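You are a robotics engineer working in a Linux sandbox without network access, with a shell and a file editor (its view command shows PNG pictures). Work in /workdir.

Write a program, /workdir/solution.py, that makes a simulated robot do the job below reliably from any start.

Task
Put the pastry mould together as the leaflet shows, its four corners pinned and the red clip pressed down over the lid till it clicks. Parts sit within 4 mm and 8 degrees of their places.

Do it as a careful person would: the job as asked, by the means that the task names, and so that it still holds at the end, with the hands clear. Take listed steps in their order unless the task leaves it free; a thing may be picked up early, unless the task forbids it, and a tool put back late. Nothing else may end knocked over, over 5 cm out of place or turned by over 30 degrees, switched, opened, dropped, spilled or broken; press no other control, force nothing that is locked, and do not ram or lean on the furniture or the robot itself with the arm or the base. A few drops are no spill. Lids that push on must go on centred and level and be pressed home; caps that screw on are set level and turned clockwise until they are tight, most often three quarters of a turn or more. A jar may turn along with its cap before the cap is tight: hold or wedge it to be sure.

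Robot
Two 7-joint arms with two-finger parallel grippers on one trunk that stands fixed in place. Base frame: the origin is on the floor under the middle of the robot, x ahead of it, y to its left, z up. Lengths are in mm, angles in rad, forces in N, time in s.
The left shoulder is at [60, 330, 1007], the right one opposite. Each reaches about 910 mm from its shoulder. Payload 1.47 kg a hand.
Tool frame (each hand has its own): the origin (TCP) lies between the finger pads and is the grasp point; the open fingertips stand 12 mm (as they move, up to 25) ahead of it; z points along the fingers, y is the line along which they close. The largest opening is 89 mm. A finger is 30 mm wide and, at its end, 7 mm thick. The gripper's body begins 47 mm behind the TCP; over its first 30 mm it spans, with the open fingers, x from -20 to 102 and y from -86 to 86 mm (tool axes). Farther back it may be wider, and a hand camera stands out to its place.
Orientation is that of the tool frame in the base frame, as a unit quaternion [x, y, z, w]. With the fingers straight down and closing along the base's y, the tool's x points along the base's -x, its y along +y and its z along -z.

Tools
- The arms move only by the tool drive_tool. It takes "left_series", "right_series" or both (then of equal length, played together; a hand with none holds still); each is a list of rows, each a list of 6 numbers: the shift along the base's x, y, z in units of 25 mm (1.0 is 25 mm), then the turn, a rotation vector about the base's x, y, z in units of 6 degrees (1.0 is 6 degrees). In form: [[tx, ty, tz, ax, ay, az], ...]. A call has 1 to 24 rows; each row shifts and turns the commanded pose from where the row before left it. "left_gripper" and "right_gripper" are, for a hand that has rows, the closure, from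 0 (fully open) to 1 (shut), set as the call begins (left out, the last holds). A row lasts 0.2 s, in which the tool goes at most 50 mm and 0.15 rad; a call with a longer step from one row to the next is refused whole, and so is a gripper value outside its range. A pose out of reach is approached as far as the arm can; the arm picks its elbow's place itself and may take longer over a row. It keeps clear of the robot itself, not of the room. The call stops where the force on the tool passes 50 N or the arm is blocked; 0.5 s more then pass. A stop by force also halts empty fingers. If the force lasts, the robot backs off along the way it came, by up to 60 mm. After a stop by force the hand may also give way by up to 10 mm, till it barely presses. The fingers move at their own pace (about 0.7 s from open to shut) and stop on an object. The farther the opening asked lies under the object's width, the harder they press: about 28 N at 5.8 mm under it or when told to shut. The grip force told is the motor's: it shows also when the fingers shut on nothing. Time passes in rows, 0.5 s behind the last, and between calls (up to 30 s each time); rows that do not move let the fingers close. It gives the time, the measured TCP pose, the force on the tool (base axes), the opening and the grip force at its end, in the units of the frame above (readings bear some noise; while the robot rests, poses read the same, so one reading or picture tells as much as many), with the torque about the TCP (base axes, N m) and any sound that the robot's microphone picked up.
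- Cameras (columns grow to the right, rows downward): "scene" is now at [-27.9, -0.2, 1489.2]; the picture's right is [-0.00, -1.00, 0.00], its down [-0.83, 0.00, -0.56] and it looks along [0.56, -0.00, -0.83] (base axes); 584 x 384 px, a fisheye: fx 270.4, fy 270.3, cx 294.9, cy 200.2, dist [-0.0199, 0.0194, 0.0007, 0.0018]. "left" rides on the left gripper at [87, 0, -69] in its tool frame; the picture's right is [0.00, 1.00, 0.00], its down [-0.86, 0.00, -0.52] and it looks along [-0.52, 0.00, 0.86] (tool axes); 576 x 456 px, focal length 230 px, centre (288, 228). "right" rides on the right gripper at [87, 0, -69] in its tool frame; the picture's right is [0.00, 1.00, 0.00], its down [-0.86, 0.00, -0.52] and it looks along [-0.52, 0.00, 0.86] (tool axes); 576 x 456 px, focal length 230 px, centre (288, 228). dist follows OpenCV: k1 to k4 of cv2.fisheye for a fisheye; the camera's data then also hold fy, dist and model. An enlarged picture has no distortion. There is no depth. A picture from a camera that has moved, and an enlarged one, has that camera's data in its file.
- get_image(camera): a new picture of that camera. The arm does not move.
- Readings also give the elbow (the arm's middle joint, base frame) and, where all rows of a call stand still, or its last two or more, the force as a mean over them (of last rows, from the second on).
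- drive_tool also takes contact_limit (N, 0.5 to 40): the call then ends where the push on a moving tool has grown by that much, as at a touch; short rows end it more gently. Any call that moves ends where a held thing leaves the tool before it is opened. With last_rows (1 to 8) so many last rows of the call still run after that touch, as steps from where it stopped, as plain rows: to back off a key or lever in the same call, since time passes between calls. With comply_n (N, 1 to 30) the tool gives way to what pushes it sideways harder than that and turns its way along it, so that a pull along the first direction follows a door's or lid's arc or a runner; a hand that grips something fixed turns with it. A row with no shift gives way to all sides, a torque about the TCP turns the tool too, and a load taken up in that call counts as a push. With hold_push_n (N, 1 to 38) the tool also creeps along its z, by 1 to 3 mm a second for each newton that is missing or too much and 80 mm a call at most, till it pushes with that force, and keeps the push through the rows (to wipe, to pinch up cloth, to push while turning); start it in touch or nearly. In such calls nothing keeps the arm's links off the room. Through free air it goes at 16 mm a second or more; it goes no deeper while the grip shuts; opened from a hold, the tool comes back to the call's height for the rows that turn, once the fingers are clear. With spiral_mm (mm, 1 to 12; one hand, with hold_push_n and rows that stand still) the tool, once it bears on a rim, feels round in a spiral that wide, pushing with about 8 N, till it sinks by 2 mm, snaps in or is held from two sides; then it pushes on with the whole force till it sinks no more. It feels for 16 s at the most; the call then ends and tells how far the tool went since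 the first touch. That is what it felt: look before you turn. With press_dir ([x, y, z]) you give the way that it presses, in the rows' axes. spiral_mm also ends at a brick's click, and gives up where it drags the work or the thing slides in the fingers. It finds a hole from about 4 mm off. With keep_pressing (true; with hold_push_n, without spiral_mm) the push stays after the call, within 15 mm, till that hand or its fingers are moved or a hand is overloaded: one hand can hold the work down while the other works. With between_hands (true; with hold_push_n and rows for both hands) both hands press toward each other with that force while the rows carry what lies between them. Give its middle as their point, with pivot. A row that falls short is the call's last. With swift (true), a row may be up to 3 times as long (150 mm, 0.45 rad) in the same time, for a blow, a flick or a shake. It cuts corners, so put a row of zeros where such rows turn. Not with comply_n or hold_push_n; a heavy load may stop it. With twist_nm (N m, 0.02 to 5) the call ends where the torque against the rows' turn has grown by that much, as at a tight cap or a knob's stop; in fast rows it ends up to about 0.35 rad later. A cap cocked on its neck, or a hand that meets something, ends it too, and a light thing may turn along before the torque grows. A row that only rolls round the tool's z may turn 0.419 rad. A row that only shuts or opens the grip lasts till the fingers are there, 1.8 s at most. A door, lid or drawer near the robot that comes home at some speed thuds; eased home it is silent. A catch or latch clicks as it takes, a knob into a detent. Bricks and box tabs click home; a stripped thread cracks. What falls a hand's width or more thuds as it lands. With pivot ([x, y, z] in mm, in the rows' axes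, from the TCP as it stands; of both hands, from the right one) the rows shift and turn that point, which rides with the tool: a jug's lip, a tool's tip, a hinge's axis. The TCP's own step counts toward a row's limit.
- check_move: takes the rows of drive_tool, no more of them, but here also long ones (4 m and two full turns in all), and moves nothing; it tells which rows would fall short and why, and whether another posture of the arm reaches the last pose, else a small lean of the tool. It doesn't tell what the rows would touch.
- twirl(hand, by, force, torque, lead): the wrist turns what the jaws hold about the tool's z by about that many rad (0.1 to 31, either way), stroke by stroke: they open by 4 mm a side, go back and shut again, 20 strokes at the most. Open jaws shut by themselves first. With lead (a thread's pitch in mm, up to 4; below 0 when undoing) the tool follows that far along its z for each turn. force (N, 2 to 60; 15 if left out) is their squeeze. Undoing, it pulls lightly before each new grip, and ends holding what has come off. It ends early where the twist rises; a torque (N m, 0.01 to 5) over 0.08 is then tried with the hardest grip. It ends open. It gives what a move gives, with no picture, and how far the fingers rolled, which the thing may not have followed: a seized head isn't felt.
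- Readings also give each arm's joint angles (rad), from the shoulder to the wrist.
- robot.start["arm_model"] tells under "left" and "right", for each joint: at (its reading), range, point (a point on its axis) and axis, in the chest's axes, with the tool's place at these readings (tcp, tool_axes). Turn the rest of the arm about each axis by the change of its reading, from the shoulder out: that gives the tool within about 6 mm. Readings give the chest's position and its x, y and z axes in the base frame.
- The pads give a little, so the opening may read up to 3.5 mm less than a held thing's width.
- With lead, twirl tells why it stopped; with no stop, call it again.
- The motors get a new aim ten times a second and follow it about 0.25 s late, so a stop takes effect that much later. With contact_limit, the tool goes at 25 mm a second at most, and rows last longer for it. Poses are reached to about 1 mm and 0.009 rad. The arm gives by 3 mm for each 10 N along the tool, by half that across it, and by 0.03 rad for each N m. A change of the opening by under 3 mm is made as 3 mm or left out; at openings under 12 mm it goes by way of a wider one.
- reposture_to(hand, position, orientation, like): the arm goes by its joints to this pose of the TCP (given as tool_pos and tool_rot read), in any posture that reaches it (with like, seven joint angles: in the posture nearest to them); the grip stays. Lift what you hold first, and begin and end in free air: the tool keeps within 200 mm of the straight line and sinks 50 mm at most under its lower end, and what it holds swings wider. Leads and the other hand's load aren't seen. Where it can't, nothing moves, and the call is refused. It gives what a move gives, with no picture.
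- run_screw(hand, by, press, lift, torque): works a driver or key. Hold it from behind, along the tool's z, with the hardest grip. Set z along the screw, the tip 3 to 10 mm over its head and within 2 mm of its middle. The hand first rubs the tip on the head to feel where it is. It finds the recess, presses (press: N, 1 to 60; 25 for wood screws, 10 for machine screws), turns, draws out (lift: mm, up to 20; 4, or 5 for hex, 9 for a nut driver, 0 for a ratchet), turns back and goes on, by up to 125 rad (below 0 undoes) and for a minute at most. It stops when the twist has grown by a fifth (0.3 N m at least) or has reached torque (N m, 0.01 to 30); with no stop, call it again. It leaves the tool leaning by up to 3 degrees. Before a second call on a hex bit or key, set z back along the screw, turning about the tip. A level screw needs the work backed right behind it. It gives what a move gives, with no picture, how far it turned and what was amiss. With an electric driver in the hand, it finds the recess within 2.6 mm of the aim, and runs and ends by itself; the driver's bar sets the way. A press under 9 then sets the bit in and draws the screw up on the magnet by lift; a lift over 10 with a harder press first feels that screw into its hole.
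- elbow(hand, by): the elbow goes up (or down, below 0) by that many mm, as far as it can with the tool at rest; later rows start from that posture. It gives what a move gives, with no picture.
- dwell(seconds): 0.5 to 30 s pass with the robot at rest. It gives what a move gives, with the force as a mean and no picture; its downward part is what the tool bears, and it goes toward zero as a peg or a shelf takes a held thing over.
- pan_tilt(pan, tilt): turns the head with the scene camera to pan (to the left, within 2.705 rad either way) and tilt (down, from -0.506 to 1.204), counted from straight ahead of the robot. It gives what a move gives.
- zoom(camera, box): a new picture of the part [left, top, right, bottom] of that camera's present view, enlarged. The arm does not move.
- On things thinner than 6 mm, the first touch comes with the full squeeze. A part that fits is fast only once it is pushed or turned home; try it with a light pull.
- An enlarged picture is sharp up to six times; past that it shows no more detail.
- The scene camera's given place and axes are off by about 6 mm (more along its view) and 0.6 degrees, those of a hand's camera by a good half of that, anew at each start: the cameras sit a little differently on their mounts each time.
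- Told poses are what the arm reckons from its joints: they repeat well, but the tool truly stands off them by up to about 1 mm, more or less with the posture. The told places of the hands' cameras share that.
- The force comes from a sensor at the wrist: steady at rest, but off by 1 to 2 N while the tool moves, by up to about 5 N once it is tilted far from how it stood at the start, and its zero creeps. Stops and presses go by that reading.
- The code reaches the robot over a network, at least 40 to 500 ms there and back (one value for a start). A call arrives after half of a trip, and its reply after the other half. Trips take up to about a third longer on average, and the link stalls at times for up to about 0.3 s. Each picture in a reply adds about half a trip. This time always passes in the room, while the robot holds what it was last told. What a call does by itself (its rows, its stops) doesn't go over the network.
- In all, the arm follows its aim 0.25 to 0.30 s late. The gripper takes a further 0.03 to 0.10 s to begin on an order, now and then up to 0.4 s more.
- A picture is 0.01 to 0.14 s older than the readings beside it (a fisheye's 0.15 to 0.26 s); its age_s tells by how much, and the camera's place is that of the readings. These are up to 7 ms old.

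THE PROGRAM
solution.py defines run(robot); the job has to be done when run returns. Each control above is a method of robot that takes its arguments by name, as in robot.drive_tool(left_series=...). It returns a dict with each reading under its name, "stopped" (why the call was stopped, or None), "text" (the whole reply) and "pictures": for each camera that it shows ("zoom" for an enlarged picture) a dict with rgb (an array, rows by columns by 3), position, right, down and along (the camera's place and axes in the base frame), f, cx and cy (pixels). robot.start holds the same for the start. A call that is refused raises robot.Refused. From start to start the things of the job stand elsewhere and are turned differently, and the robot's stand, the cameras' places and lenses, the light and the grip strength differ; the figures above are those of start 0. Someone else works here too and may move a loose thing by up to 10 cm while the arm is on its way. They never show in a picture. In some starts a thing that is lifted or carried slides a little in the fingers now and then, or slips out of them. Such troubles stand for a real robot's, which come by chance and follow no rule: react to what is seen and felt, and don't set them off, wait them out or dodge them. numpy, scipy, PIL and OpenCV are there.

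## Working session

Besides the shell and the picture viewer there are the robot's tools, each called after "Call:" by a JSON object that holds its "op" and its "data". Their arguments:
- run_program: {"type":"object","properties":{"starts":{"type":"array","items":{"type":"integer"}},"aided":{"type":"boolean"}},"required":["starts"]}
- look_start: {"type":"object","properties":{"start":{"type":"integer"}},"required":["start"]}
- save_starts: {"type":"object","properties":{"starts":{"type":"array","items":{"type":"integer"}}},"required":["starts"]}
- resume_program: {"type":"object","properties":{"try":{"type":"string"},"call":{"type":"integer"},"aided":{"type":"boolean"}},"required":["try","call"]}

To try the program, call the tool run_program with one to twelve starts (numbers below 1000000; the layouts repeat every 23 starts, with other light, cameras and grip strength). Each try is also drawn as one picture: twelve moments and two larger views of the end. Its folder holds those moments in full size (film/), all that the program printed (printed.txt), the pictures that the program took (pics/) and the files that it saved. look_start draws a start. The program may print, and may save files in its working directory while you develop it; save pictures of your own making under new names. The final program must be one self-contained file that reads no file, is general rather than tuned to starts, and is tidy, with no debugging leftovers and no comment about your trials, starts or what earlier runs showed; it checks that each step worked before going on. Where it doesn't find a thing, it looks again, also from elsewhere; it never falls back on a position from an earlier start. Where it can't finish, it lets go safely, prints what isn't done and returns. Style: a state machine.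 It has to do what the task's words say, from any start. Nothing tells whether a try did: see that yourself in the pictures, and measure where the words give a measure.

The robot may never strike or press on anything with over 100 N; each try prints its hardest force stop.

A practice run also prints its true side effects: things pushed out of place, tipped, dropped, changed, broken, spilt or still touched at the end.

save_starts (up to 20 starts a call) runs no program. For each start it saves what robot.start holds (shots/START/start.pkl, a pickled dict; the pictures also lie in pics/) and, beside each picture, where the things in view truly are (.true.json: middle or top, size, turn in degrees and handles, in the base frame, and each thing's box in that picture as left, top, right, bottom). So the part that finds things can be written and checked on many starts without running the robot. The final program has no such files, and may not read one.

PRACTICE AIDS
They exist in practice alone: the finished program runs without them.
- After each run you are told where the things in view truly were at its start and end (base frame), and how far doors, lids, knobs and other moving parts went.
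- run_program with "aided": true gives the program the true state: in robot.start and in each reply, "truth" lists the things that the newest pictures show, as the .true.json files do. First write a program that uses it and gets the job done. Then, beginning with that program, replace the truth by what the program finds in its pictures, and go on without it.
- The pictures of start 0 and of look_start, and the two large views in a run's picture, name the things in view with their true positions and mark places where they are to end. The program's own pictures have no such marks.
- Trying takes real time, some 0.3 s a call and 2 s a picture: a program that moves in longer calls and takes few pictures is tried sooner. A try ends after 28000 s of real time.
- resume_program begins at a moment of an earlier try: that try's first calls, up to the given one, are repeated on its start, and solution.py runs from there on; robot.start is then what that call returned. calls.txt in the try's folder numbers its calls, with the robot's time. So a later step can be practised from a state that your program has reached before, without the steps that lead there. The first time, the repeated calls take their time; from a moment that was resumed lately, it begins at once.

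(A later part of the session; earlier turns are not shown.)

```bash
cd /workdir && cat dev/src/00_base.py dev/src/50_robot.py
```

```text
"""Put the pastry mould together as its leaflet shows.

Lengths are in mm, angles in rad unless a name says degrees, and poses are 4x4 matrices
in the robot's base frame.
"""
import collections
import functools
import itertools
import math

import cv2
import numpy as np
from scipy import ndimage
from scipy.sparse import csgraph
from scipy.spatial.transform import Rotation

# ---------------------------------------------------------------- poses

X, Y, Z = np.eye(3)
DEG = math.pi / 180


def pose(p=(0, 0, 0), rot=None):
    T = np.eye(4)
    T[:3, 3] = p
    if rot is not None:
        T[:3, :3] = rot
    return T


def spin(vector):
    return Rotation.from_rotvec(vector).as_matrix()


def turn(axis, degrees):
    return pose(rot=spin(np.asarray(axis, float) * degrees * DEG))


def rotvec(rot):
    return Rotation.from_matrix(rot).as_rotvec()


def inv(T):
    return pose(-T[:3, :3].T @ T[:3, 3], T[:3, :3].T)


def apply(T, points):
    return np.asarray(points, float) @ T[:3, :3].T + T[:3, 3]


def shifted(T, by):
    return pose(by) @ T


def unit(v):
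    return v / (np.linalg.norm(v, axis=-1, keepdims=True) + 1e-12)


def yaw_of(T):
    return math.atan2(T[1, 0], T[0, 0]) / DEG


def tilt_of(T):
    return math.acos(np.clip(T[2, 2], -1, 1)) / DEG


def frame(p, y, z):
    """The pose at p with the given z axis, its y axis as near to y as can be."""
    z = unit(np.asarray(z, float))
    x = unit(np.cross(y, z))
    return pose(p, np.column_stack([x, np.cross(z, x), z]))


def apart(A, B):
    """Distance in mm and angle in degrees between two poses."""
    return (float(np.linalg.norm(A[:3, 3] - B[:3, 3])),
            float(np.linalg.norm(rotvec(A[:3, :3].T @ B[:3, :3]))) / DEG)


def downward(p, yaw, lean=0.0):
    """A tool pose with the fingers down and the camera looking toward yaw (degrees)."""
    return pose(p) @ turn(Z, yaw) @ turn(Y, 180 - lean)


# ---------------------------------------------------------------- the robot

HOVER, LIFT, RELEASE = 70, 45, 11
CARRY, TRAVEL_HEIGHTS = (28, 85), (105, 150, 190, 240, 300)


class Trouble(Exception):
    """Things are not as they were thought to be."""


class Refusal(Trouble):
    """The robot would not carry out a call."""


def between(A, B, count):
    """Poses along the straight way from A to B, B included."""
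    twist = rotvec(B[:3, :3] @ A[:3, :3].T)
    return [pose(A[:3, 3] + u * (B[:3, 3] - A[:3, 3]), spin(u * twist) @ A[:3, :3])
            for u in np.arange(1, count + 1) / count]


def backed(T, by):
    """The tool pose, drawn back along its fingers."""
    return T @ pose((0, 0, -by))


class Rig:
    """The robot, and what it knows of the things on the worktop."""

    def __init__(self, robot):
        self.robot, self.readings = robot, dict(robot.start)
        self.left, self.right = self.arms = Arm(self, "left", 1), Arm(self, "right", -1)
        self.head, self.lens = Mount(6, 0.6), robot.start["pictures"]["scene"]
        self.table, self.worktop = WORKTOP, None
        self.things = [Thing(UNSEEN, pose((0, 0, WORKTOP)))]

    def call(self, control, **arguments):
        try:
            reply = getattr(self.robot, control)(**arguments)
        except self.robot.Refused as refusal:
            raise Refusal(f"{control} was refused: {refusal}") from refusal
        self.readings.update(reply)
        for arm in self.arms:
            if arm.held:
                arm.held.T = arm.T @ arm.hold
        return reply

    def other(self, arm):
        return self.right if arm is self.left else self.left

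    def hazard(self, points, load):
        """How much harm the load could do, or come to, if it fell at each of these points."""
        reach, others = 50 + 0.6 * load.shape.radius, [thing for thing in self.things if thing is not load]
        mould = [thing for thing in others if thing.shape is SOLE]
        clutter = [thing for thing in others if thing.shape is not WALL_BOARD or load.shape is SOLE]
        return (ramp(self.worktop.clearance(points, mould), reach, 0)
                + 0.4 * ramp(self.worktop.clearance(points, clutter), reach / 2, 0)
                + 2 * ramp(self.worktop.inset(points), reach, 0))

    def face_worktop(self):
        self.call("pan_tilt", pan=0, tilt=0.9)
        self.lens = self.call("get_image", camera="scene")["pictures"]["scene"]

    def zoom(self, camera, mount, middle, half, size):
        half = np.minimum(half, np.array(size) / 2)
        middle = np.clip(middle, half, size - half)
        box_ = [float(v) for v in (*(middle - half), *(middle + half))]
        picture = self.call("zoom", camera=camera, box=box_)["pictures"]["zoom"]
        return View(picture, mount, [piece for arm in self.arms for piece in arm.body()])

    def glance(self, point, half=150):
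        """An enlarged picture from the head, of what lies within half of the point."""
        lens = self.lens
        q = apply(inv(pose_of(lens)), point)
        angle = math.atan2(math.hypot(q[0], q[1]), q[2])
        bent = angle * np.polyval([*lens["dist"][::-1], 1], angle ** 2)
        middle = np.array([lens["cx"], lens["cy"]]) + lens["f"] * bent * unit(q[:2])
        size = lens["rgb"].shape[1::-1]
        half = max(lens["f"] * half / np.linalg.norm(q), size[0] / 12)
        return self.zoom("scene", self.head, middle, np.array([half, half]), size)

    def leeway(self, tool, gap, things):
        """How much room the hand would have to spare among the things and over the worktop."""
        hand = hand_shape(round(gap))
        points = apply(tool, hand.skin)
        return (np.minimum(distances(points, things), points[:, 2] - self.table) - hand.margin).min()


class Arm:
    """One arm with its hand and camera. hold is the pose of the held thing in the tool frame."""

    def __init__(self, rig, side, sign):
        self.rig, self.side, self.sign = rig, side, sign
        start = rig.robot.start
        chest = pose(start["chest position"], np.array(start["chest axes"]).T)
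        self.chain = Chain(start["arm_model"][side], chest)
        self.lens, self.mount = start["pictures"][side], Mount(3.5, 0.35)
        self.camera = inv(self.T) @ pose_of(self.lens)
        self.aim = self.T
        self.held = self.hold = self.width = None
        self.home = downward((250, sign * 640, 1050), 180 + sign * 20)

    def read(self, name):
        return self.rig.readings[f"{self.side}_{name}"]

    @property
    def T(self):
        return pose(self.read("tool_pos"), Rotation.from_quat(self.read("tool_rot")).as_matrix())

    @property
    def q(self):
        return np.array(self.read("joint angles"))

    @property
    def gap(self):
        return self.read("finger_gap")

    def limbs(self, q):
        joints = self.chain.forward(q[None])[1][0]
        return [Thing(shape, frame(joints[a], (0.3, 1, 0.2), joints[b] - joints[a]))
                for shape, a, b in ((FOREARM, 3, 5), (UPPER_ARM, 1, 3))]

    def body(self):
        return [Thing(hand_shape(round(self.gap)), self.T)] + self.limbs(self.q)

    def look(self, point, half):
        """An enlarged picture from the hand, of what lies within half of the point."""
        lens, q = self.lens, apply(inv(self.T @ self.camera), point)
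        size, scale = np.array(lens["rgb"].shape[1::-1]), lens["f"] / max(q[2], 20)
        middle = np.array([lens["cx"], lens["cy"]]) + scale * q[:2]
        return self.rig.zoom(self.side, self.mount, middle,
                             size * np.clip(scale * half / size[1], 1 / 12, 1 / 2), size)

    def move(self, control, goal, **arguments):
        """Make one moving call. True if a touch ended it."""
        stopped = self.rig.call(control, **arguments)["stopped"]
        off, turned = apart(goal, self.T)
        loaded = np.linalg.norm(self.read("ft_force")) > 3
        self.aim = goal if not stopped and (loaded or off < 1.3 and turned < 0.6) else self.T
        for arm in self.rig.arms:
            arm.check_hold()
        touched = "as much as was asked" in (stopped or "")
        if stopped and not touched and (self.held or "left the tool" not in stopped):
            raise Trouble(f"the {self.side} arm was stopped: {stopped}")
        return touched

    def check_hold(self):
        """Fingers that have closed further have lost their part, which then lies nobody knows where."""
        if self.held and self.gap < self.width - max(1.3, 0.2 * self.width):
            lost, self.held = self.held, None
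            if self.rig.other(self).held is not lost:
                self.rig.things.remove(lost)
            raise Trouble(f"the {lost.shape.name} slipped out of the {self.side} hand")

    def play(self, way, **options):
        """Go through the poses, one to a row. True if a touch ended them."""
        for first in range(0, len(way), 24):
            stretch = [self.aim, *way[first:first + 24]]
            rows = [[*(B[:3, 3] - A[:3, 3]) / 25, *rotvec(B[:3, :3] @ A[:3, :3].T) / (6 * DEG)]
                    for A, B in zip(stretch, stretch[1:])]
            if self.move("drive_tool", stretch[-1], **{f"{self.side}_series": np.array(rows).tolist()}, **options):
                return True
        return False

    def rows(self, goal, count, **options):
        return self.play(between(self.aim, goal, count), **options)

    def drive(self, goal, step=40.0, limit=None):
        """Go straight to the goal, or till the push has grown by limit. True after such a touch."""
        if max(apart(goal, self.aim)) < 0.01:
            return False
        options = {"contact_limit": limit} if limit else {}
        for _ in range(2):
            off, turned = apart(goal, self.aim)
            count = max(1, math.ceil(max(off / step, turned / min(7, 1.5 * step))))
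            if self.rows(goal, count, **options):
                return True
            if apart(goal, self.T)[0] < 5:
                return False
        raise Trouble(f"the {self.side} arm does not get to where it should")

    def trim(self, goal, point):
        """Take up what the point, which rides with the tool, is left beside its place at the goal."""
        for _ in range(2):
            error = (apply(goal, point) - apply(self.T, point)) * (1, 1, 0)
            if np.linalg.norm(error) > 0.45:
                self.aim = shifted(goal, -error)
                self.rows(goal, 1)

    def feel(self, goal, slow=8.0, limit=5.0):
        """Go to the goal, the last stretch slowly. True if a touch came first."""
        way = goal[:3, 3] - self.aim[:3, 3]
        if np.linalg.norm(way) > slow + 3 and self.drive(shifted(goal, -slow * unit(way)), 5, limit):
            return True
        return self.drive(goal, 1.5, limit)

    def push_down(self, force):
        """Press down with this force for a moment. True if that made something click."""
        self.rows(self.aim, 8, hold_push_n=force, press_dir=[0, 0, -1])
        self.aim = self.T
        return any(sound in self.rig.readings["text"] for sound in ("click", "snap"))

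    def open(self, gap):
        self.held = None
        if abs(gap - self.gap) > 1.5:
            closure = float(np.clip(1 - gap / FULL_GAP, 0, 1))
            self.rows(self.aim, 2, **{f"{self.side}_gripper": closure})

    def seize(self, thing, grip):
        """Shut on the thing; a wrong opening means that it is not what was caught."""
        self.open(0)
        if not max(1.3, grip.width - 4.5) < self.gap < grip.width + 2.5:
            self.open(self.gap + RELEASE)
            raise Trouble(f"the {self.side} hand did not close rightly on the {thing.shape.name}")
        self.held, self.hold, self.width = thing, inv(grip.T), self.gap
        thing.T = self.T @ self.hold

    def draw_back(self):
        options = [backed(self.aim, HOVER), shifted(self.aim, HOVER * Z), backed(self.aim, 30)]
        for T, room in zip(options, self.chain.onward(self.q, options)[1]):
            if room > -0.05:
                self.drive(T, 12)
                return

    def let_go(self):
        self.open(self.width + RELEASE)
        self.draw_back()

    def obstacles(self):
        return [thing for thing in self.rig.things if thing is not self.held] + self.rig.other(self).body()

    def extent(self):
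        """Points on the hand and its load, in the tool frame, and their margins."""
        hand = hand_shape(round(self.gap))
        load = apply(self.hold, self.held.shape.skin[::3]) if self.held else np.zeros((0, 3))
        return np.concatenate([hand.skin, load]), np.concatenate([hand.margin, np.zeros(len(load))])

    def leeway(self, tools, floor=0):
        """The least room to spare, for the hand and its load, at each of the tool poses."""
        things, (skin, margin) = self.obstacles(), self.extent()
        ways = (apply(tool, skin) for tool in tools)
        return np.array([(np.minimum(distances(points, things), points[:, 2] - self.rig.table - floor)
                          - margin).min() for points in ways])

    def height(self, tool):
        """How high the hand and its load would be over the worktop."""
        return apply(tool, self.extent()[0])[:, 2].min() - self.rig.table

    def straight_is_clear(self, A, B):
        """Whether the straight way is nowhere much tighter than at its ends."""
        off, turned = apart(A, B)
        spare = self.leeway([A] + between(A, B, math.ceil(max(off / 20, turned / 8, 1))))
        return spare.min() >= min(spare[0], spare[-1], 12) - 1

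    def swing_is_clear(self, start, end):
        count = math.ceil(np.abs(end - start).max() / 0.1) + 2
        spare = self.leeway(self.chain.forward(np.linspace(start, end, count))[0], 70)
        return spare.min() >= max(8, min(spare[0], spare[-1], 28) - 3)

    def overhead(self, tool, posture, height):
        """A pose over this one, drawn in if need be, with hand and load that high, and its posture."""
        rise = height - self.height(tool)
        if rise <= 1:
            return tool, posture
        inward = unit((self.chain.shoulder - tool[:3, 3]) * (1, 1, 0))
        options = [shifted(tool, rise * (Z + k * inward)) for k in (0, 0.25, 0.5, 0.8, -0.3, 1.3)]
        options += [backed(tool, rise / max(-tool[2, 2], 0.5))]
        postures, rooms = self.chain.onward(posture, options)
        return next(((T, q) for least in (0.01, -0.08) for T, q, room in zip(options, postures, rooms)
                     if room > least and self.straight_is_clear(tool, T)), None)

    def swing(self, goal, q, splits=3):
        """Go by the joints; a way that the robot refuses is taken in halves."""
        try:
            self.move("reposture_to", goal, hand=self.side, position=goal[:3, 3].tolist(), like=q.tolist(),
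                      orientation=Rotation.from_matrix(goal[:3, :3]).as_quat().tolist())
        except Refusal:
            if not splits:
                raise
            halfway = (self.q + q) / 2
            self.swing(self.chain.forward(halfway[None])[0][0], halfway, splits - 1)
            self.swing(goal, q, splits - 1)
        if apart(goal, self.T)[0] > 8:
            raise Trouble(f"the {self.side} arm does not get to where it should")

    def lane(self, start, end):
        """Corners of the level way between two points on which a fall of the load would do least harm."""
        nodes = np.array(list(itertools.product(range(280, 761, 60), range(-480, 601, 60))))
        reach = np.linalg.norm(nodes - self.chain.shoulder[:2], axis=1)
        nodes = np.vstack([start, end, nodes[(reach > 300) & (reach < 650)]])
        lines = np.linspace(nodes[:, None], nodes[None], 14)
        cost = np.linalg.norm(lines[-1] - lines[0], axis=2) * (1 + 8 * self.rig.hazard(lines, self.held).mean(0))
        onward, way = csgraph.dijkstra(cost + 60, indices=1, return_predecessors=True)[1], [0]
        while way[-1] != 1:
            way.append(onward[way[-1]])
        return nodes[way]

    def glide(self, lane, goal, posture):
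        """Poses that carry the load along the lane, as low as what stands there allows, or None."""
        load = apply(self.hold, self.held.shape.centre)
        along = np.cumsum([0, *np.linalg.norm(np.diff(lane, axis=0), axis=1)])
        count = math.ceil(max(along[-1] / 30, np.abs(posture - self.q).max() / 0.085, 2))
        steps = np.arange(count + 1)
        points = np.column_stack([np.interp(steps / count * along[-1], along, side) for side in lane.T])
        tools = [self.aim, *self.chain.forward(np.linspace(self.q, posture, count + 1))[0][1:-1], goal]
        tools = [shifted(T, [*(point - apply(T, load)[:2]), -self.height(T)]) for T, point in zip(tools, points)]
        ends = np.array([[self.height(self.aim)], [self.height(goal)]])
        rows = np.array([steps, steps[::-1]])
        heights = np.maximum(np.minimum(CARRY[self.held.shape is not SOLE], (ends + 15 * rows).min(0)),
                             (ends - 22 * rows).max(0))
        needs = np.minimum(23, (self.leeway([self.aim, goal])[:, None] + 10 * rows).min(0)) - 1
        raised = np.zeros(count + 1)
        for k in steps:
            while self.leeway([shifted(tools[k], heights[k] * Z)])[0] < needs[k]:
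                raised[k] = heights[k] = heights[k] + 8
                if heights[k] > TRAVEL_HEIGHTS[2]:
                    return None
        heights = np.maximum(heights, (raised - 22 * np.maximum(0, np.abs(steps[:, None] - steps) - 1)).max(1))
        way = [shifted(T, height * Z) for T, height in zip(tools, heights)]
        q, least = self.q, min(0.03, self.chain.onward(self.q, [self.aim])[1][0] - 0.03)
        for T in [*way, goal]:
            (q,), (room,) = self.chain.onward(q, [T])
            if room < least:
                return None
        fits = np.abs(q - posture).max() < 0.6 and (self.leeway(way) >= needs - 3).all()
        return way if fits and (np.array([apart(*pair) for pair in zip(way, way[1:])]) < (49, 8.4)).all() else None

    def route(self, goal):
        """Stretches of the way to the goal: straight if that is near and clear, low with a load, else overhead.

        Each stretch is a list of poses, with the posture to swing to or with None for rows.
        """
        (off, turned), posture = apart(self.aim, goal), self.chain.postures([goal])[0][0]
        if (off < 130 and turned < 30 and np.abs(posture - self.q).max() < 0.8 + off / 500
                and self.straight_is_clear(self.aim, goal)):
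            return [([goal], None)]
        if self.held:
            ends = np.array([apply(T @ self.hold, self.held.shape.centre)[:2] for T in (self.aim, goal)])
            for lane in (self.lane(*ends), ends):
                way = self.glide(lane, goal, posture)
                if way:
                    return [(way[:1], None), (way[1:], None), ([goal], None)]
        leaving = functools.cache(lambda height: self.overhead(self.aim, self.q, height))
        arriving = functools.cache(lambda height: self.overhead(goal, posture, height))
        middle = downward((380, self.sign * 300, self.rig.table + 340), 180)
        for detour in ([], [(middle, self.chain.postures([middle])[0][0])]):
            for heights in sorted(itertools.product(TRAVEL_HEIGHTS, repeat=2), key=max):
                stops = [leaving(heights[0]), *detour, arriving(heights[1])]
                if all(stops) and all(self.swing_is_clear(a[1], b[1]) for a, b in zip(stops, stops[1:])):
                    return [([stops[0][0]], None), *(([T], q) for T, q in stops[1:]), ([goal], None)]
        return None

    def follow(self, route):
        for way, posture in route:
            if posture is not None:
                self.swing(way[0], posture)
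            elif len(way) > 1:
                self.play(way)
            else:
                self.drive(way[0])

    def travel(self, goal):
        route = self.route(goal)
        if not route:
            raise Trouble(f"the {self.side} arm finds no clear way")
        self.follow(route)

    def park(self):
        if apart(self.T, self.home)[0] > 30:
            self.travel(self.home)

    def viewpoint(self, point, distance, yaw, slant):
        """A tool pose from which the camera sees the point, toward yaw and slant degrees off plumb."""
        inward = unit((self.chain.shoulder - point) * (1, 1, 0))
        options = []
        for pull, swerve in itertools.product((0, 0.2, 0.4, 0.6), (0, 25, -25, 50, -50)):
            heading = turn(Z, yaw + swerve)
            way = unit(apply(heading, (math.sin(slant * DEG), 0, -math.cos(slant * DEG))) - pull * inward)
            tool = frame((0, 0, 0), heading[:3, 1], way) @ turn(Y, 13)
            options.append(shifted(tool, point - distance * way - apply(tool, self.camera[:3, 3])))
        room = self.chain.postures(options)[1]
        return next((T for T, r in zip(options, room) if r > 0.08 and self.leeway([T])[0] > 20), None)

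    def inspect(self, point, half, yaws, distance=260, slant=20):
        """Pictures of the point from each of these sides that the arm can get to."""
        views = []
        for yaw in yaws:
            tool = self.viewpoint(np.array(point, float), distance, yaw, slant)
            if tool is not None:
                self.travel(tool)
                views.append(self.look(point, half))
        return views
```

```bash
cd /workdir && cp -r dev/src backup/src_024pre && cat dev/det.py && (OMP_NUM_THREADS=1 timeout 560 python3 dev/det.py 0 1 4 6 8 17 > /tmp/det_a.txt 2>&1 &  OMP_NUM_THREADS=1 timeout 560 python3 dev/det.py 2 5 7 9 12 13 19 > /tmp/det_b.txt 2>&1; wait); cat /tmp/det_a.txt /tmp/det_b.txt
```

```text
# offline detection test: det.py starts...
exec(open('/workdir/dev/dv.py').read())
cv2.setNumThreads(1)
class Fake:
    class Refused(Exception): pass
    def __init__(s,n): s.start=pickle.load(open(f'/workdir/shots/{n}/start.pkl','rb'))
def near(th,truth):
    c=[(np.linalg.norm(th.centre-t['centre']),t) for t in truth if SH.get(t['name']) is th.shape]
    if not c: return ''
    d,t=min(c,key=lambda e:e[0]); dy=(yaw_of(th.T)-t['yaw']+180)%360-180
    if th.shape.symmetry<360: dy=(dy+90)%180-90 if th.shape.symmetry else 0
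    bad=d>7 or abs(tilt_of(th.T)-t['tilt'])>6 or abs(dy)>3
    return '[BAD d%.0f t%.0f/%d dy%.0f]'%(d,tilt_of(th.T),t['tilt'],dy) if bad else ''
if __name__=='__main__':
  for s in map(int,sys.argv[1:]):
    views,truth,mounts=load(s); t0=time.time()
    job=Job(Fake(s)); rig=job.rig; rig.head,rig.left.mount,rig.right.mount=mounts['scene'],mounts['left'],mounts['right']
    vs=[v for v in views if v.tag in('scene','survey')]
    ok=job.first_sight(vs); job.take_stock(vs,*WHOLE_TOP)
    print(s,ok,len(rig.things),' '.join('%s%s%.2f'%(t.shape.name[:2],near(t,truth) if t.shape not in BASES[1:] else '',merit(vs,t,rig.things)) for t in rig.things if t.shape is not LEAFLET).replace('0.','.'),'leaf',job.all_of(LEAFLET)[0].T[:2,3].round(),round(yaw_of(job.all_of(LEAFLET)[0].T)),'%.0fs'%(time.time()-t0),flush=True)
    pickle.dump(([(t.shape.name,t.T) for t in rig.things],rig.worktop.low,rig.worktop.inside),open('/workdir/data/scene%d.pkl'%s,'wb'))
0 True 16 so.57 li.52 wa.59 li.72 cl.51 lo.56 lo.55 sh.52 sh.53 pi.61 pi.59 pi.58 pi.60 ch.64 ch.58 leaf [ 857. -233.] -85 20s
1 True 16 so.64 li.55 wa.72 li.75 cl.53 lo.53 lo.57 sh.62 sh.58 pi.54 pi.52 pi.53 pi.51 ch.66 ch.61 leaf [ 856. -161.] -88 20s
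4 True 16 so.62 li.45 wa.74 li.68 cl.47 lo.68 lo.64 sh.64 sh.49 pi.51 pi.51 pi.49 pi.47 ch.63 ch.50 leaf [812. -42.] -91 30s
6 True 16 so.61 li.54 wa.60 li.73 cl.53 lo.67 lo.51 sh.63 sh.60 pi.56 pi.54 pi.52 pi.50 ch.64 ch.58 leaf [ 777. -136.] -93 28s
8 True 16 so.58 li.53 wa.68 li.69 cl.53 lo.65 lo.59 sh.64 sh.60 pi.61 pi.59 pi.57 pi.53 ch.58 ch.50 leaf [ 857. -213.] -84 24s
17 True 16 so.56 li.49 wa.72 li.66 cl.44 lo.57 lo.60 sh.58 sh.57 pi.62 pi.60 pi.56 pi.56 ch.60 ch.55 leaf [912. -21.] -94 25s
2 True 16 so.62 li.51 wa.68 li.71 cl.52 lo.66 lo.63 sh.64 sh.57 pi.61 pi.61 pi.55 pi.53 ch.67 ch.59 leaf [ 861. -205.] -85 26s
5 True 16 so.60 li.54 wa.64 li.62 cl.49 lo.66 lo.54 sh.59 sh.55 pi.57 pi.52 pi.52 pi.52 ch.54 ch.53 leaf [ 774. -136.] -91 33s
7 True 16 so.59 li.49 wa.75 li.71 cl.49 lo.67 lo.64 sh.56 sh.51 pi.55 pi.56 pi.55 pi.50 ch.59 ch.54 leaf [846. -34.] -91 25s
9 True 16 so.67 li.51 wa.79 li.68 cl.49 lo.62 lo.51 sh.66 sh.62 pi.57 pi.51 pi.52 pi.50 ch.67 ch.61 leaf [799. -45.] -90 29s
12 True 16 so.59 li.46 wa.69 li.63 cl.48 lo.64 lo.64 sh.66 sh.45 pi.50 pi.48 pi.47 pi.47 ch.56 ch.52 leaf [ 801. -188.] -91 31s
13 True 16 so.59 li.37 wa.65 li.60 cl.42 lo.62 lo.56 sh.44 sh.47 pi.55 pi.48 pi.48 pi.46 ch.66 ch.57 leaf [790. -82.] -95 36s
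19 True 16 so.64 li.44 wa.74 li.68 cl.48 lo.64 lo.66 sh.62 sh.58 pi.58 pi.58 pi.56 pi.53 ch.71 ch.60 leaf [815. -54.] -94 20s
```

```bash
cd /workdir && cat dev/src/40_search.py
```

```text
# ---------------------------------------------------------------- searching the worktop

CELL, LEVEL, BINS, RIM = 2.5, 4.0, 12, 24
BASES = (SOLE, WALL_BOARD, LID_BOARD)


def evidence(view, table):
    """Pictures of how firmly an edge of each level direction, or each colour, shows near a pixel."""
    power = np.hypot(view.grain[..., 0], view.grain[..., 1])
    angle = 0.5 * np.arctan2(view.grain[..., 1], view.grain[..., 0])
    nx, ny = np.cos(angle), np.sin(angle)
    v, u = np.indices(angle.shape, np.float32)
    ridge = np.ones(angle.shape, bool)
    for side in (-1, 1):
        ridge &= power >= view.sample(power, np.dstack([u + side * nx, v + side * ny]))
    T = view.T
    slant = -(nx * (u - view.middle[0]) + ny * (v - view.middle[1])) / view.f
    normal = np.dstack([nx, ny, slant]) @ T[:3, :3].T
    heading = np.arctan2(normal[..., 0], -normal[..., 1]) / math.pi * BINS
    firm = ridge * power / (power + 0.04 ** 2)
    scale = view.f * max(-T[2, 2], 0.5) / (T[2, 3] - table - 30)
    disc = cv2.getStructuringElement(cv2.MORPH_ELLIPSE, (2 * round(2.2 * scale) + 1,) * 2)
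    maps = []
    for b in range(BINS):
        off = np.abs((heading - b + BINS / 2) % BINS - BINS / 2)
        near = cv2.dilate((255 * firm * ramp(off, 1.5, 0.7)).astype(np.uint8), disc)
        clutter = cv2.blur(near, (round(24 * scale),) * 2)
        maps.append(cv2.subtract(near, clutter // 3 * 2))
    maps += [cv2.dilate(colour, disc) for colour in view.colours]
    clear = np.full(angle.shape, 255, np.uint8)
    for hand in view.hands:
        for solid in hand.shape.solids:
            pixels, q = view.project(apply(hand.T, solid.skin(100)))
            if q[:, 2].min() > 5:
                cv2.fillConvexPoly(clear, cv2.convexHull(pixels.astype(np.int32)), 0)
    clear = cv2.erode(clear, disc)
    maps = np.dstack(maps + [clear]) & clear[..., None]
    return [np.ascontiguousarray(maps[..., k:k + 4]) for k in range(0, maps.shape[2], 4)]


class Relief:
    """What several pictures agree on, over a piece of the worktop, level by level."""

    def __init__(self, views, table, low, high):
        self.views, self.table, self.low = views, table, np.array(low, float)
        self.size = np.ceil((np.array(high) - low) / CELL).astype(int)
        self.maps = [evidence(view, table) for view in views]
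        self.levels = {}

    def level(self, k):
        if k not in self.levels:
            nx, ny = self.size + 2 * RIM
            total = np.zeros((5, nx, ny, 4), np.uint16)
            for view, maps in zip(self.views, self.maps):
                into = inv(view.T)
                corner = apply(into, (*(self.low - RIM * CELL), self.table + k * LEVEL))
                lens = np.array([[view.f, 0, view.middle[0]], [0, view.f, view.middle[1]], [0, 0, 1]])
                H = lens @ np.column_stack([into[:3, 1] * CELL, into[:3, 0] * CELL, corner])
                for part, image in zip(total, maps):
                    part += cv2.warpPerspective(image, H, (ny, nx),
                                                flags=cv2.WARP_INVERSE_MAP | cv2.INTER_NEAREST)
            total = np.moveaxis(total, 3, 1).reshape(20, nx, ny)
            self.levels[k] = (total[:-1] * (255 / (total[-1] + np.float32(90)))).astype(np.uint8)
        return self.levels[k]

    def search(self, shape, rest, count):
        """The likeliest poses of the shape when it rests so, each with a score from 0 to 1."""
        points, headings, paints = features(shape, rest)
        levels = [self.level(k) for k in np.rint(points[:, 2] / LEVEL).astype(int)]
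        span = (shape.symmetry or 1) if abs(rest[2, 2]) > 0.99 else 360
        reach = np.hypot(points[:, 0], points[:, 1]).max()
        yaws = np.linspace(0, span, math.ceil(span / min(15, 4.5 / reach / DEG)), False)
        nx, ny = self.size
        best, best_yaw = np.zeros((nx, ny), np.uint16), np.zeros((nx, ny), np.float32)
        for yaw in yaws:
            cells = np.rint(apply(turn(Z, yaw), points)[:, :2] / CELL).astype(int) + RIM
            channels = np.where(paints < 0, np.rint((headings + yaw) / 180 * BINS) % BINS, BINS + paints)
            score = np.zeros((nx, ny), np.uint16)
            for level, channel, (i, j) in zip(levels, channels.astype(int), cells):
                part = level[channel, max(i, 0):max(i + nx, 0), max(j, 0):max(j + ny, 0)]
                score[max(-i, 0):, max(-j, 0):][:part.shape[0], :part.shape[1]] += part
            best_yaw[score > best] = yaw
            np.maximum(best, score, out=best)
        found, clear = [], round((120 if shape in BASES else min(22, 0.8 * reach)) / CELL)
        for _ in range(count):
            i, j = np.unravel_index(best.argmax(), best.shape)
            place = pose((*(self.low + CELL * np.array([i, j])), self.table))
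            found.append((best[i, j] / 255 / len(points), place @ turn(Z, best_yaw[i, j]) @ rest))
            best[max(i - clear, 0):i + clear + 1, max(j - clear, 0):j + clear + 1] = 0
        return found


def features(shape, rest):
    """Level edges and coloured faces of a resting shape that show from above."""
    edges, faces = [], []
    for eye in ((0, 0, 400), (150, 0, 400), (-150, 0, 400), (0, 150, 400), (0, -150, 400)):
        seen = shape.outline(apply(inv(rest), eye))
        points, tangents, weight = seen.points, seen.tangents @ rest[:3, :3].T, seen.weight
        edges.append(np.column_stack([apply(rest, points), np.arctan2(tangents[:, 1], tangents[:, 0]) / DEG,
                                      -np.ones(len(points)), weight * (np.abs(tangents[:, 2]) < 0.35)]))
        points, paints = shape.patches(apply(inv(rest), eye), rest[2, :3])
        faces.append(np.column_stack([apply(rest, points), np.zeros(len(points)), paints,
                                      1 / np.bincount(paints, minlength=1)[paints]]))
    rows = []
    for part, count in zip(map(np.concatenate, (edges, faces)), (30, 90) if shape is LEAFLET else (90, 30)):
        steps = np.cumsum(part[:, 5])
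        rows.append(part[np.searchsorted(steps, (np.arange(count) + 0.5) / count * steps[-1])])
    rows = np.concatenate(rows)
    return rows[:, :3], rows[:, 3], rows[:, 4]


def laid(shape, T, height=0):
    """The shape turned as T is, its middle over the origin and its lowest point at that height."""
    T = pose(rot=T[:3, :3]) @ pose(-shape.centre)
    return shifted(T, Z * (height - apply(T, shape.skin)[:, 2].min()))


def resting(shape, degrees, height=0):
    return laid(shape, turn(Y if shape is CLIP else X, degrees), height)


TIPS = {LONG: (0, 92, -90), SHORT: (0, 93, -86), CHIMNEY: (0, 40, 86, 180), PIN: (0, 90), LID: (0, 157, 180),
        CLIP: (0, 90)}


def rests(shape):
    """The ways in which the shape may rest on the worktop or on a board."""
    if shape not in TIPS:
        return [np.eye(4)]
    return [resting(shape, tip, height) for tip in TIPS[shape] for height in (0, BOARD_HEIGHT)]


def leanings(shape):
    """The ways in which the shape may lean on something, or lie on top of the mould."""
    ways = []
    for tip in range(0, 181, 18):
        span = (shape.symmetry or 1) * math.sin(tip * DEG)
        for roll in np.linspace(0, shape.symmetry, math.ceil(span / 20 + 0.01), False):
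            T = turn(X, tip) @ turn(Z, roll)
            ways.append(laid(shape, T, FLOOR))
            if apply(ways[-1], shape.centre)[2] < 35:
                ways += [laid(shape, T, height) for height in (40, 62, 80)]
    return ways


def squared(thing, rest, table):
    """The thing's pose, with the slope and the height that the rest gives it."""
    shape, up, now = thing.shape, rest[2, :3], thing.T[2, :3]
    if not shape.symmetry:
        up = np.array([*(math.hypot(*up[:2]) * unit(now[:2])), up[2]])
    elif shape.symmetry == 180 and up[:2] @ now[:2] < 0:
        up = up * (-1, -1, 1)
    axis = np.cross(up, now)
    rot = thing.T[:3, :3] @ spin(unit(axis) * math.atan2(np.linalg.norm(axis), up @ now))
    return pose((*thing.centre[:2], table + apply(rest, shape.centre)[2]), rot) @ pose(-shape.centre)


def levelled(T, before):
    """A round thing's pose, rolled so that its y axis is level if it lies, else as it was before."""
    return frame(T[:3, 3], np.cross(Z, T[:3, 2]) if 10 < tilt_of(T) < 170 else before[:3, 1], T[:3, 2])


def twins(shape, T):
    """The pose, and the one that looks much like it."""
    if shape is LID and tilt_of(T) > 10:
        return [T, T @ pose((0, 0, 15.3)) @ turn(X, 180)]
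    return [T, T @ turn(Z, 180)] if shape in (LONG, SHORT, LID_BOARD) else [T]


def shaken(thing):
    """Poses round the thing's own, from which a fit may get out of a rut."""
    shape, poses = thing.shape, []
    for T, k, way in itertools.product(twins(shape, thing.T), range(3), (-1, 1)):
        axis, arm = np.eye(3)[k], np.delete(shape.half, k).max()
        poses.append(T @ pose(way * 7 * axis))
        if shape.symmetry or k < 2:
            poses.append(T @ pose(shape.centre) @ turn(axis, way * min(20, 550 / arm)) @ pose(-shape.centre))
    return poses


SETTLE = (5, 4, 3, 2.5, 2, 1.5)
RESTING = np.array([8, 8, 4, 6 * DEG, 6 * DEG, 8 * DEG])
SQUARE = np.array([4, 4, 0.15, 0.15 * DEG, 0.15 * DEG, 4 * DEG])
FLAT = np.array([15, 15, 0.05, 0.01 * DEG, 0.01 * DEG, 10 * DEG])
PLAIN = 0.47


def merit(views, thing, others=()):
    """How well the pictures bear the thing out, from 0 to 1."""
    share, amount = agreement(views, thing, others)
    return share * (0.35 + 0.65 * colouring(views, thing, others)) * min(1, amount / 40)


def enough(shape):
    """The merit from which a thing is still believed; the bare mould's rim alone looks rather like the lid."""
    return {PIN: 0.24, LID: 0.45}.get(shape, 0.3)


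def sure(shape):
    """The merit from which a new find is believed."""
    return {CLIP: 0.3, PIN: 0.37, LONG: 0.43, LID: 0.5}.get(shape, 0.38)


def best_fit(views, shape, guesses, others, spread=None):
    """Each guess fitted to the pictures, as (merit, thing), the best first."""
    spread = (FLAT if shape in BASES else RESTING) if spread is None else spread
    tried = []
    for T in guesses:
        thing = Thing(shape, T)
        fit(views, [thing], SETTLE, [spread], others)
        tried.append((merit(views, thing, others), thing))
    return sorted(tried, key=lambda entry: -entry[0])


def refit(views, thing, moves, others, spread):
    """Fit the thing where it is thought to be, or after one of the moves if that is clearly better."""
    worth, fitted = best_fit(views, thing.shape, [thing.T], others, spread)[0]
    rival, moved = best_fit(views, thing.shape, scan(views, thing, moves, others), others, spread)[0]
    doubt = 0.04 + 4 / (agreement(views, moved, others)[1] + 1)
    if rival > max(worth + doubt, enough(thing.shape)):
        worth, fitted = rival, moved
    thing.T = fitted.T
    return worth


def settle(views, thing, others, table):
    """A thing that seems to rest nearly flat is taken to rest flat, unless something gainsays it."""
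    def distance(T):
        return abs(apply(T, thing.shape.centre)[2] - thing.centre[2]) / 5 + apart(T, thing.T)[1] / 10

    T = min((squared(thing, rest, table) for rest in rests(thing.shape)), key=distance)
    if thing.shape not in BASES[1:] and distance(T) < 1.3 + (thing.shape is SOLE):
        worth, flat = best_fit(views, thing.shape, [T], others, SQUARE)[0]
        bases = bulk_of([other for other in others if other.shape in BASES], 1)
        if (worth > (0.6 if thing.shape is PIN else 0.82) * merit(views, thing, others)
                and bases.distance(flat.skin).min() > -2.5):
            thing.T = flat.T
    if not thing.shape.symmetry:
        thing.T = levelled(thing.T, np.eye(4))


def same(one, two):
    """Whether two things of a shape are one and the same."""
    return np.median(distances(one.skin, [two])) < 2


def clashes(thing, others, table):
    """Whether the thing would stick in the worktop or take up another thing's room."""
    skin = thing.skin
    if skin[:, 2].min() < table + (7 if thing.shape is PIN and tilt_of(thing.T) < 20 else -5):
        return True
    for other in others:
        gap = np.linalg.norm(other.centre - thing.centre)
        if gap < other.shape.radius + thing.shape.radius:
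            if other.shape in BASES:
                if (bulk_of([other], 2 if other.shape is SOLE else 1).distance(skin + 3 * Z) < 0).mean() > 0.06:
                    return True
            elif (bulk_of([other], 1).distance(skin) < 4).mean() > 0.3 or gap < 10:
                return True
    return False


def credible(views, thing, others, table):
    """Whether the thing could be there, and enough of it would show to tell."""
    return (not clashes(thing, others, table)
            and agreement(views, thing, others)[1] > 0.25 * agreement(views, thing)[1])


def polish(views, shape, T, others, table):
    """The best fit near this pose; unless it is upright and plain, it is shaken till it gets no better."""
    spread = FLAT if shape in BASES[1:] else RESTING
    worth, thing = best_fit(views, shape, twins(shape, T), others, spread)[0]
    for _ in range(4):
        if shape in BASES[1:] or worth < 0.15 or worth > PLAIN and tilt_of(thing.T) < 2.5:
            break
        better = next(((rival, moved) for rival, moved in best_fit(views, shape, shaken(thing), others, spread)
                       if rival > worth + 0.025 and credible(views, moved, others, table)), None)
        if not better:
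            break
        worth, thing = better
    return worth, thing


def find(relief, shape, count, known, ways, least, hints=()):
    """Up to count things of this shape and of the least merit that rest in one of these ways."""
    views, table, many = relief.views, relief.table, len(ways) > 8
    guesses = sorted((guess for rest in ways for guess in relief.search(shape, rest, 1 if many else count + 3)),
                     key=lambda guess: -guess[0])
    guesses = [T for _, T in guesses if not clashes(Thing(shape, T), known, table)]
    guesses = [twin for T in [*hints, *guesses[:5 * count + 3 + 20 * many]] for twin in twins(shape, T)]
    fitted, found = best_fit(views, shape, guesses, known), []
    while len(found) < count:
        others, tried, rivals = known + found, [], []
        for worth, thing in fitted:
            if (worth > 0.15 and len(tried) < 3 + 2 * many and all(max(apart(thing.T, T)) > 8 for T in tried)
                    and not clashes(thing, others, table)):
                tried.append(thing.T)
                worth, thing = polish(views, shape, thing.T, others, table)
                if worth > least and credible(views, thing, others, table):
                    rivals.append((worth, thing))
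                    if worth > PLAIN + 0.1 or worth > PLAIN and tilt_of(thing.T) < 2.5:
                        break
        if not rivals:
            break
        found.append(max(rivals, key=lambda rival: rival[0])[1])
        settle(views, found[-1], others, table)
    return found


def find_leaflet(relief):
    """The leaflet stands at the back, with bare wood before its foot."""
    return Thing(LEAFLET, relief.search(LEAFLET, np.eye(4), 1)[0][1])


class Worktop:
    """A map of the worktop."""

    def __init__(self, relief):
        level = relief.level(0)[BINS:, RIM:-RIM, RIM:-RIM]
        wood = ndimage.binary_opening(level[COLOURS.index("wood")] > 110, iterations=4)
        top = ndimage.binary_closing(np.pad(wood | (level[COLOURS.index("green")] > 128), 12), iterations=12)
        self.low = relief.low - 12 * CELL
        self.inside = ndimage.distance_transform_edt(ndimage.binary_fill_holes(top)) * CELL

    def lookup(self, chart, points):
        cells = (np.asarray(points)[..., :2] - self.low) / CELL
        return ndimage.map_coordinates(chart, np.moveaxis(cells, -1, 0), order=0)

    def inset(self, points):
        """How far the points lie inside the worktop's edges."""
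        return self.lookup(self.inside, points)

    def clearance(self, points, things):
        """How far the points lie from the ground that the things cover."""
        free = np.ones(self.inside.shape, np.uint8)
        for thing in things:
            cells = (thing.skin[:, 1::-1] - self.low[::-1]) / CELL
            cv2.fillConvexPoly(free, cv2.convexHull(np.rint(cells).astype(np.int32)), 0)
        return self.lookup(np.minimum(cv2.distanceTransform(free, cv2.DIST_L2, 5), 400) * CELL, points)
```

```bash
cd /workdir && cat dev/src/30_fit.py
```

```text
# ---------------------------------------------------------------- pictures and fitting

SLOPE_UNIT = np.float32(1 / 20000)


def step_pose(d):
    return pose(d[:3], spin(d[3:]))


def pose_of(picture):
    axes = np.column_stack([picture["right"], picture["down"], picture["along"]])
    return pose(picture["position"], Rotation.from_matrix(axes).as_matrix())


def ramp(value, none, full):
    return np.clip((value - none) / (full - none), 0, 1)


class Mount:
    """How a camera truly sits, against where it is said to sit."""

    def __init__(self, spread_mm, spread_degrees):
        self.error = np.zeros(6)
        self.spread = np.repeat([spread_mm, spread_degrees * DEG], 3)
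        self.wood = None

    def balance(self, views, table):
        """Take the worktop's colour in these pictures as this camera's reference."""
        grid = np.stack(np.meshgrid(np.arange(350, 850, 10), np.arange(-450, 650, 10), table), -1)
        tones = []
        for view in views:
            pixels = view.project(grid.reshape(-1, 3))[0]
            tones.append(view.sample(view.tone(), pixels[None])[0][view.inside(pixels)])
        tones = np.concatenate(tones)
        warm = tones[(tones[:, 1] > 0.03) & (tones[:, 2] < -0.12)]
        self.wood = np.median(warm[warm[:, 0] > np.percentile(warm[:, 0], 80) - 0.5], 0)


class View:
    """A picture without distortion, with the hands as they stood when it was taken."""

    def __init__(self, picture, mount, hands):
        self.rgb, self.mount, self.hands = picture["rgb"], mount, hands
        self.f, self.middle = picture["f"], np.array([picture["cx"], picture["cy"]])
        self.told = pose_of(picture)
        self.error = np.zeros(6)
        self.cover = bulk_of(hands)
        light = np.log(self.rgb.astype(np.float32) + 25)
        light = cv2.GaussianBlur(light, (0, 0), 0.9)
        self.slopes = [cv2.Sobel(light, cv2.CV_32F, *d, scale=1 / 8 / SLOPE_UNIT).astype(np.int16)
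                       for d in ((1, 0), (0, 1))]

    @property
    def T(self):
        return self.told @ step_pose(self.mount.error + self.error)

    def tone(self):
        """Brightness, redness and blueness on a logarithmic scale."""
        light = np.log(cv2.GaussianBlur(self.rgb, (0, 0), 1).astype(np.float32) + 10)
        return light @ np.float32([[1 / 3, 1, 0], [1 / 3, -1, -1], [1 / 3, 0, 1]])

    def grain(self):
        """For each pixel, the squared slope as a vector at twice the slope's angle."""
        gx, gy = (slope * SLOPE_UNIT for slope in self.slopes)
        return np.dstack([(gx * gx - gy * gy).sum(2), 2 * (gx * gy).sum(2)])

    def colours(self):
        """How well each pixel goes with each of COLOURS, from 0 to 255."""
        bright, red, blue = np.moveaxis(self.tone() - self.mount.wood, 2, 0)
        grey = ramp(blue, 0.04, 0.14) * ramp(red, -0.4, -0.3) * ramp(red, 0.25, 0.12)
        maps = [ramp(np.abs(red), 0.2, 0.12) * ramp(np.abs(blue), 0.22, 0.14) * ramp(bright, -0.9, -0.6),
                ramp(red, -0.22, -0.33), ramp(red, 0.3, 0.5), ramp(blue, -0.12, -0.3),
                grey * ramp(bright, -0.25, -0.65), grey * ramp(bright, -0.9, -0.6),
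                grey * ramp(bright, -0.8, -0.45)]
        return (255 * np.array(maps)).astype(np.uint8)

    def project(self, points):
        q = apply(inv(self.T), points)
        return self.middle + self.f * q[..., :2] / np.maximum(q[..., 2:], 1), q

    def inside(self, pixels, border=3):
        return ((pixels > border) & (pixels < np.array(self.rgb.shape[1::-1]) - 1 - border)).all(-1)

    def sample(self, image, pixels):
        return cv2.remap(image, pixels.astype(np.float32), None, cv2.INTER_LINEAR,
                         borderMode=cv2.BORDER_REPLICATE)

    def shows(self, thing):
        pixel, q = self.project(thing.centre)
        return q[2] > 10 and self.inside(pixel, -self.f * thing.shape.radius / q[2])

    def visible(self, thing, others):
        """The thing's edges in its own frame, less those that are out of sight."""
        eye = self.T[:3, 3]
        edges = thing.shape.outline(apply(inv(thing.T), eye))
        edges = edges.only(self.inside(self.project(apply(thing.T, edges.points))[0]))
        world = apply(thing.T, edges.points)
        return edges.only(~(self.cover.hides(world, eye, 0.8) | others.hides(world, eye)))

    def match(self, T, edges, reach):
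        """Look across each edge point, as far as reach (mm), for the picture's own edge."""
        world = apply(T, edges.points)
        pixels, q = self.project(world)
        along, outward = (self.project(world + 0.1 * way @ T[:3, :3].T)[0] - pixels
                          for way in (edges.tangents, edges.outward))
        scale = self.f / np.maximum(q[:, 2], 20)
        weight = edges.weight * np.minimum(1, np.linalg.norm(along, axis=1) * 10 / scale)
        along = unit(along)
        normal = along[:, ::-1] * (-1, 1)
        normal *= np.where((normal * outward).sum(1, keepdims=True) < 0, -1, 1)
        span = max(2.0, reach * np.median(scale))
        stride = max(0.5, span / 24)
        offsets = np.arange(-math.ceil(span / stride), math.ceil(span / stride) + 1) * stride
        probes = pixels[:, None] + offsets[:, None] * normal[:, None]
        gx, gy = (self.sample(slope, probes) * SLOPE_UNIT for slope in self.slopes)
        across = np.linalg.norm(gx * normal[:, :1, None] + gy * normal[:, 1:, None], axis=2)
        beside = np.linalg.norm(gx * along[:, :1, None] + gy * along[:, 1:, None], axis=2)
        edge = across[:, 1:-1]
        peak = (edge >= across[:, :-2]) & (edge > across[:, 2:]) & (edge > 1.7 * beside[:, 1:-1])
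        firm = peak * edge ** 2 / (edge ** 2 + 0.035 ** 2)
        for colour in set(edges.inner) - {-1}:
            rows = edges.inner == colour
            inner, outer = (self.sample(self.colours[colour], probes[rows, 1:-1] + k * normal[rows, None])
                            for k in (-2.5, 3))
            firm[rows] *= 0.15 + 0.85 * ramp(inner.astype(int) - outer, 0, 100)
        best = (firm * edge ** 0.3 * np.exp(-1.5 * (offsets[1:-1] / span) ** 2)).argmax(1)
        rows = np.arange(len(best))
        before, at, after = (across[rows, best + k] for k in range(3))
        shift = 0.5 * (before - after) / np.minimum(before - 2 * at + after, -1e-6)
        offset = offsets[best + 1] + stride * np.clip(shift, -0.5, 0.5)
        slope = np.column_stack([normal, -(normal * q[:, :2]).sum(1) / q[:, 2]]) * scale[:, None]
        return dict(offset=offset, firm=firm[rows, best], weight=weight, span=span, scale=scale,
                    slope=slope, q=q, world=world)


def cover_for(thing, others):
    """The other things that stand near enough to hide a part of this one."""
    return bulk_of([other for other in others if other is not thing
                    and np.linalg.norm(other.centre - thing.centre)
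                    < other.shape.radius + thing.shape.radius + 60])


LOOSE = np.repeat([20.0, 20 * DEG], 3)
WOBBLE = np.repeat([0.5, 0.08 * DEG], 3)


def fit(views, things, reaches, spreads=None, others=(), calibrate=False, wobble=False):
    """Move the things till their edges lie on those of the pictures.

    spreads gives for each thing how far it may be off (base axes, about its centre; a 6x6
    root of the covariance, six deviations, or None for a thing that stays). With calibrate
    the cameras' mounts are fitted too, with wobble each picture's own small error.
    """
    spreads = [LOOSE] * len(things) if spreads is None else spreads
    free = [(thing, s) for thing, s in zip(things, spreads) if s is not None]
    free += [(mount, mount.spread) for mount in {view.mount for view in views} if calibrate]
    free += [(view, WOBBLE) for view in views if wobble]
    slot = {id(item): slice(6 * k, 6 * k + 6) for k, (item, _) in enumerate(free)}
    prior, moved = np.zeros((6 * len(free),) * 2), np.zeros(6 * len(free))
    for item, s in free:
        root = np.linalg.inv(np.diag(s) if np.ndim(s) == 1 else s)
        prior[slot[id(item)], slot[id(item)]] = root.T @ root
        moved[slot[id(item)]] = getattr(item, "error", 0)
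    pairs = []
    for count, reach in enumerate(reaches):
        if count % 3 == 0:
            pairs = []
            for thing in things:
                cover = cover_for(thing, (*things, *others))
                pairs += [(thing, view, view.visible(thing, cover)) for view in views
                          if view.shows(thing)]
            pairs = [pair for pair in pairs if len(pair[2].points) > 5]
        if not pairs:
            return
        blocks = []
        for thing, view, edges in pairs:
            m = view.match(thing.T, edges, reach)
            J = np.zeros((len(m["q"]), len(moved)))
            push = m["slope"] @ view.T[:3, :3].T
            if id(thing) in slot:
                J[:, slot[id(thing)]] = np.hstack([push, np.cross(m["world"] - thing.centre, push)])
            for item in (view, view.mount):
                if id(item) in slot:
                    J[:, slot[id(item)]] = -np.hstack([m["slope"], np.cross(m["q"], m["slope"])])
            noise = np.hypot(0.7, 0.3 * m["scale"]) * 2.5
            blocks.append((J, m["offset"], m["weight"] * m["firm"] / noise ** 2,
                           np.full(len(J), max(0.8, m["span"] / 3))))
        J, offset, weight, width = (np.concatenate(column) for column in zip(*blocks))
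        d = np.zeros(len(moved))
        for widen in (2.5, 1.5, 1, 1):
            w = weight / (1 + ((offset - J @ d) / (width * widen)) ** 2) ** 2
            d = np.linalg.solve((J.T * w) @ J + prior, (J.T * w) @ offset - prior @ moved)
        moved += d
        for item, _ in free:
            part = d[slot[id(item)]]
            if isinstance(item, Thing):
                item.T = pose(item.centre) @ step_pose(part) @ pose(-item.centre) @ item.T
            else:
                item.error = item.error + part


def grid(pivot, axis, degrees, xs=(0,), ys=(0,), zs=(0,)):
    """Moves in the base frame: turns about the pivot's axis and shifts along its axes."""
    turns = np.array([turn(axis, a) for a in degrees])
    moves = np.repeat(turns[:, None], len(xs) * len(ys) * len(zs), 1)
    moves[..., :3, 3] = list(itertools.product(xs, ys, zs))
    return pivot @ moves.reshape(-1, 4, 4) @ inv(pivot)


def scan(views, thing, moves, others, count=3):
    """Of the poses that the moves lead to, a few distinct ones whose edges the pictures show best."""
    cover, score = cover_for(thing, others), np.zeros(len(moves))
    for view in (view for view in views if view.shows(thing)):
        edges = view.visible(thing, cover)
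        if len(edges.points) > 5:
            edges = edges.only(np.linspace(0, len(edges.points) - 1, 120).astype(int))
            ends = [apply(thing.T, edges.points + k * edges.tangents) for k in (0, 0.1)]
            for first in range(0, len(moves), 2000):
                some = moves[first:first + 2000]
                here, there = (view.project(end @ some[:, :3, :3].transpose(0, 2, 1) + some[:, None, :3, 3])[0]
                               for end in ends)
                u, v = np.moveaxis(unit(there - here), 2, 0)
                a, b = np.moveaxis(view.sample(view.grain, here), 2, 0)
                along = (a * (v * v - u * u) - b * 2 * u * v) / (np.hypot(a, b) + 0.04 ** 2)
                score[first:first + 2000] += ramp(along, 0.3, 1) @ edges.weight
    corners = apply(thing.T, thing.shape.centre + thing.shape.half * [[1, 1, 1], [-1, -1, -1], [1, -1, -1]])
    corners = corners @ moves[:, :3, :3].transpose(0, 2, 1) + moves[:, None, :3, 3]
    found = []
    for _ in range(count):
        best = score.argmax()
        found.append(moves[best] @ thing.T)
        score[np.linalg.norm(corners - corners[best], axis=2).max(1) < 2.5] = -1
    return found


def agreement(views, thing, others=(), slack=0.8):
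    """The share of the thing's visible edges that the pictures show, and how much is visible."""
    cover = cover_for(thing, others)
    found = total = 0.0
    for view in (view for view in views if view.shows(thing)):
        edges = view.visible(thing, cover)
        if len(edges.points) > 5:
            m = view.match(thing.T, edges, 2 * slack)
            near = np.exp(-0.5 * (m["offset"] / np.maximum(0.8, slack * m["scale"])) ** 2)
            found += (m["weight"] * m["firm"] * near).sum()
            total += m["weight"].sum()
    return found / (total + 5), total


def colouring(views, thing, others=()):
    """The mean share, over the thing's colours, of its visible faces that look as they should."""
    cover = cover_for(thing, others)
    found, total = np.zeros((2, len(COLOURS)))
    for view in (view for view in views if view.shows(thing)):
        eye = view.T[:3, 3]
        points, paint = thing.shape.patches(apply(inv(thing.T), eye), thing.T[2, :3])
        world = apply(thing.T, points)
        pixels = view.project(world)[0]
        keep = view.inside(pixels) & ~view.cover.hides(world, eye, 0.8) & ~cover.hides(world, eye)
        columns, rows = np.rint(pixels[keep]).astype(int).T
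        np.add.at(found, paint[keep], view.colours[paint[keep], rows, columns] / 255)
        np.add.at(total, paint[keep], 1)
    weight = np.minimum(total, 10)
    return (weight @ (found / np.maximum(total, 1)) + 0.5) / (weight.sum() + 1)
```

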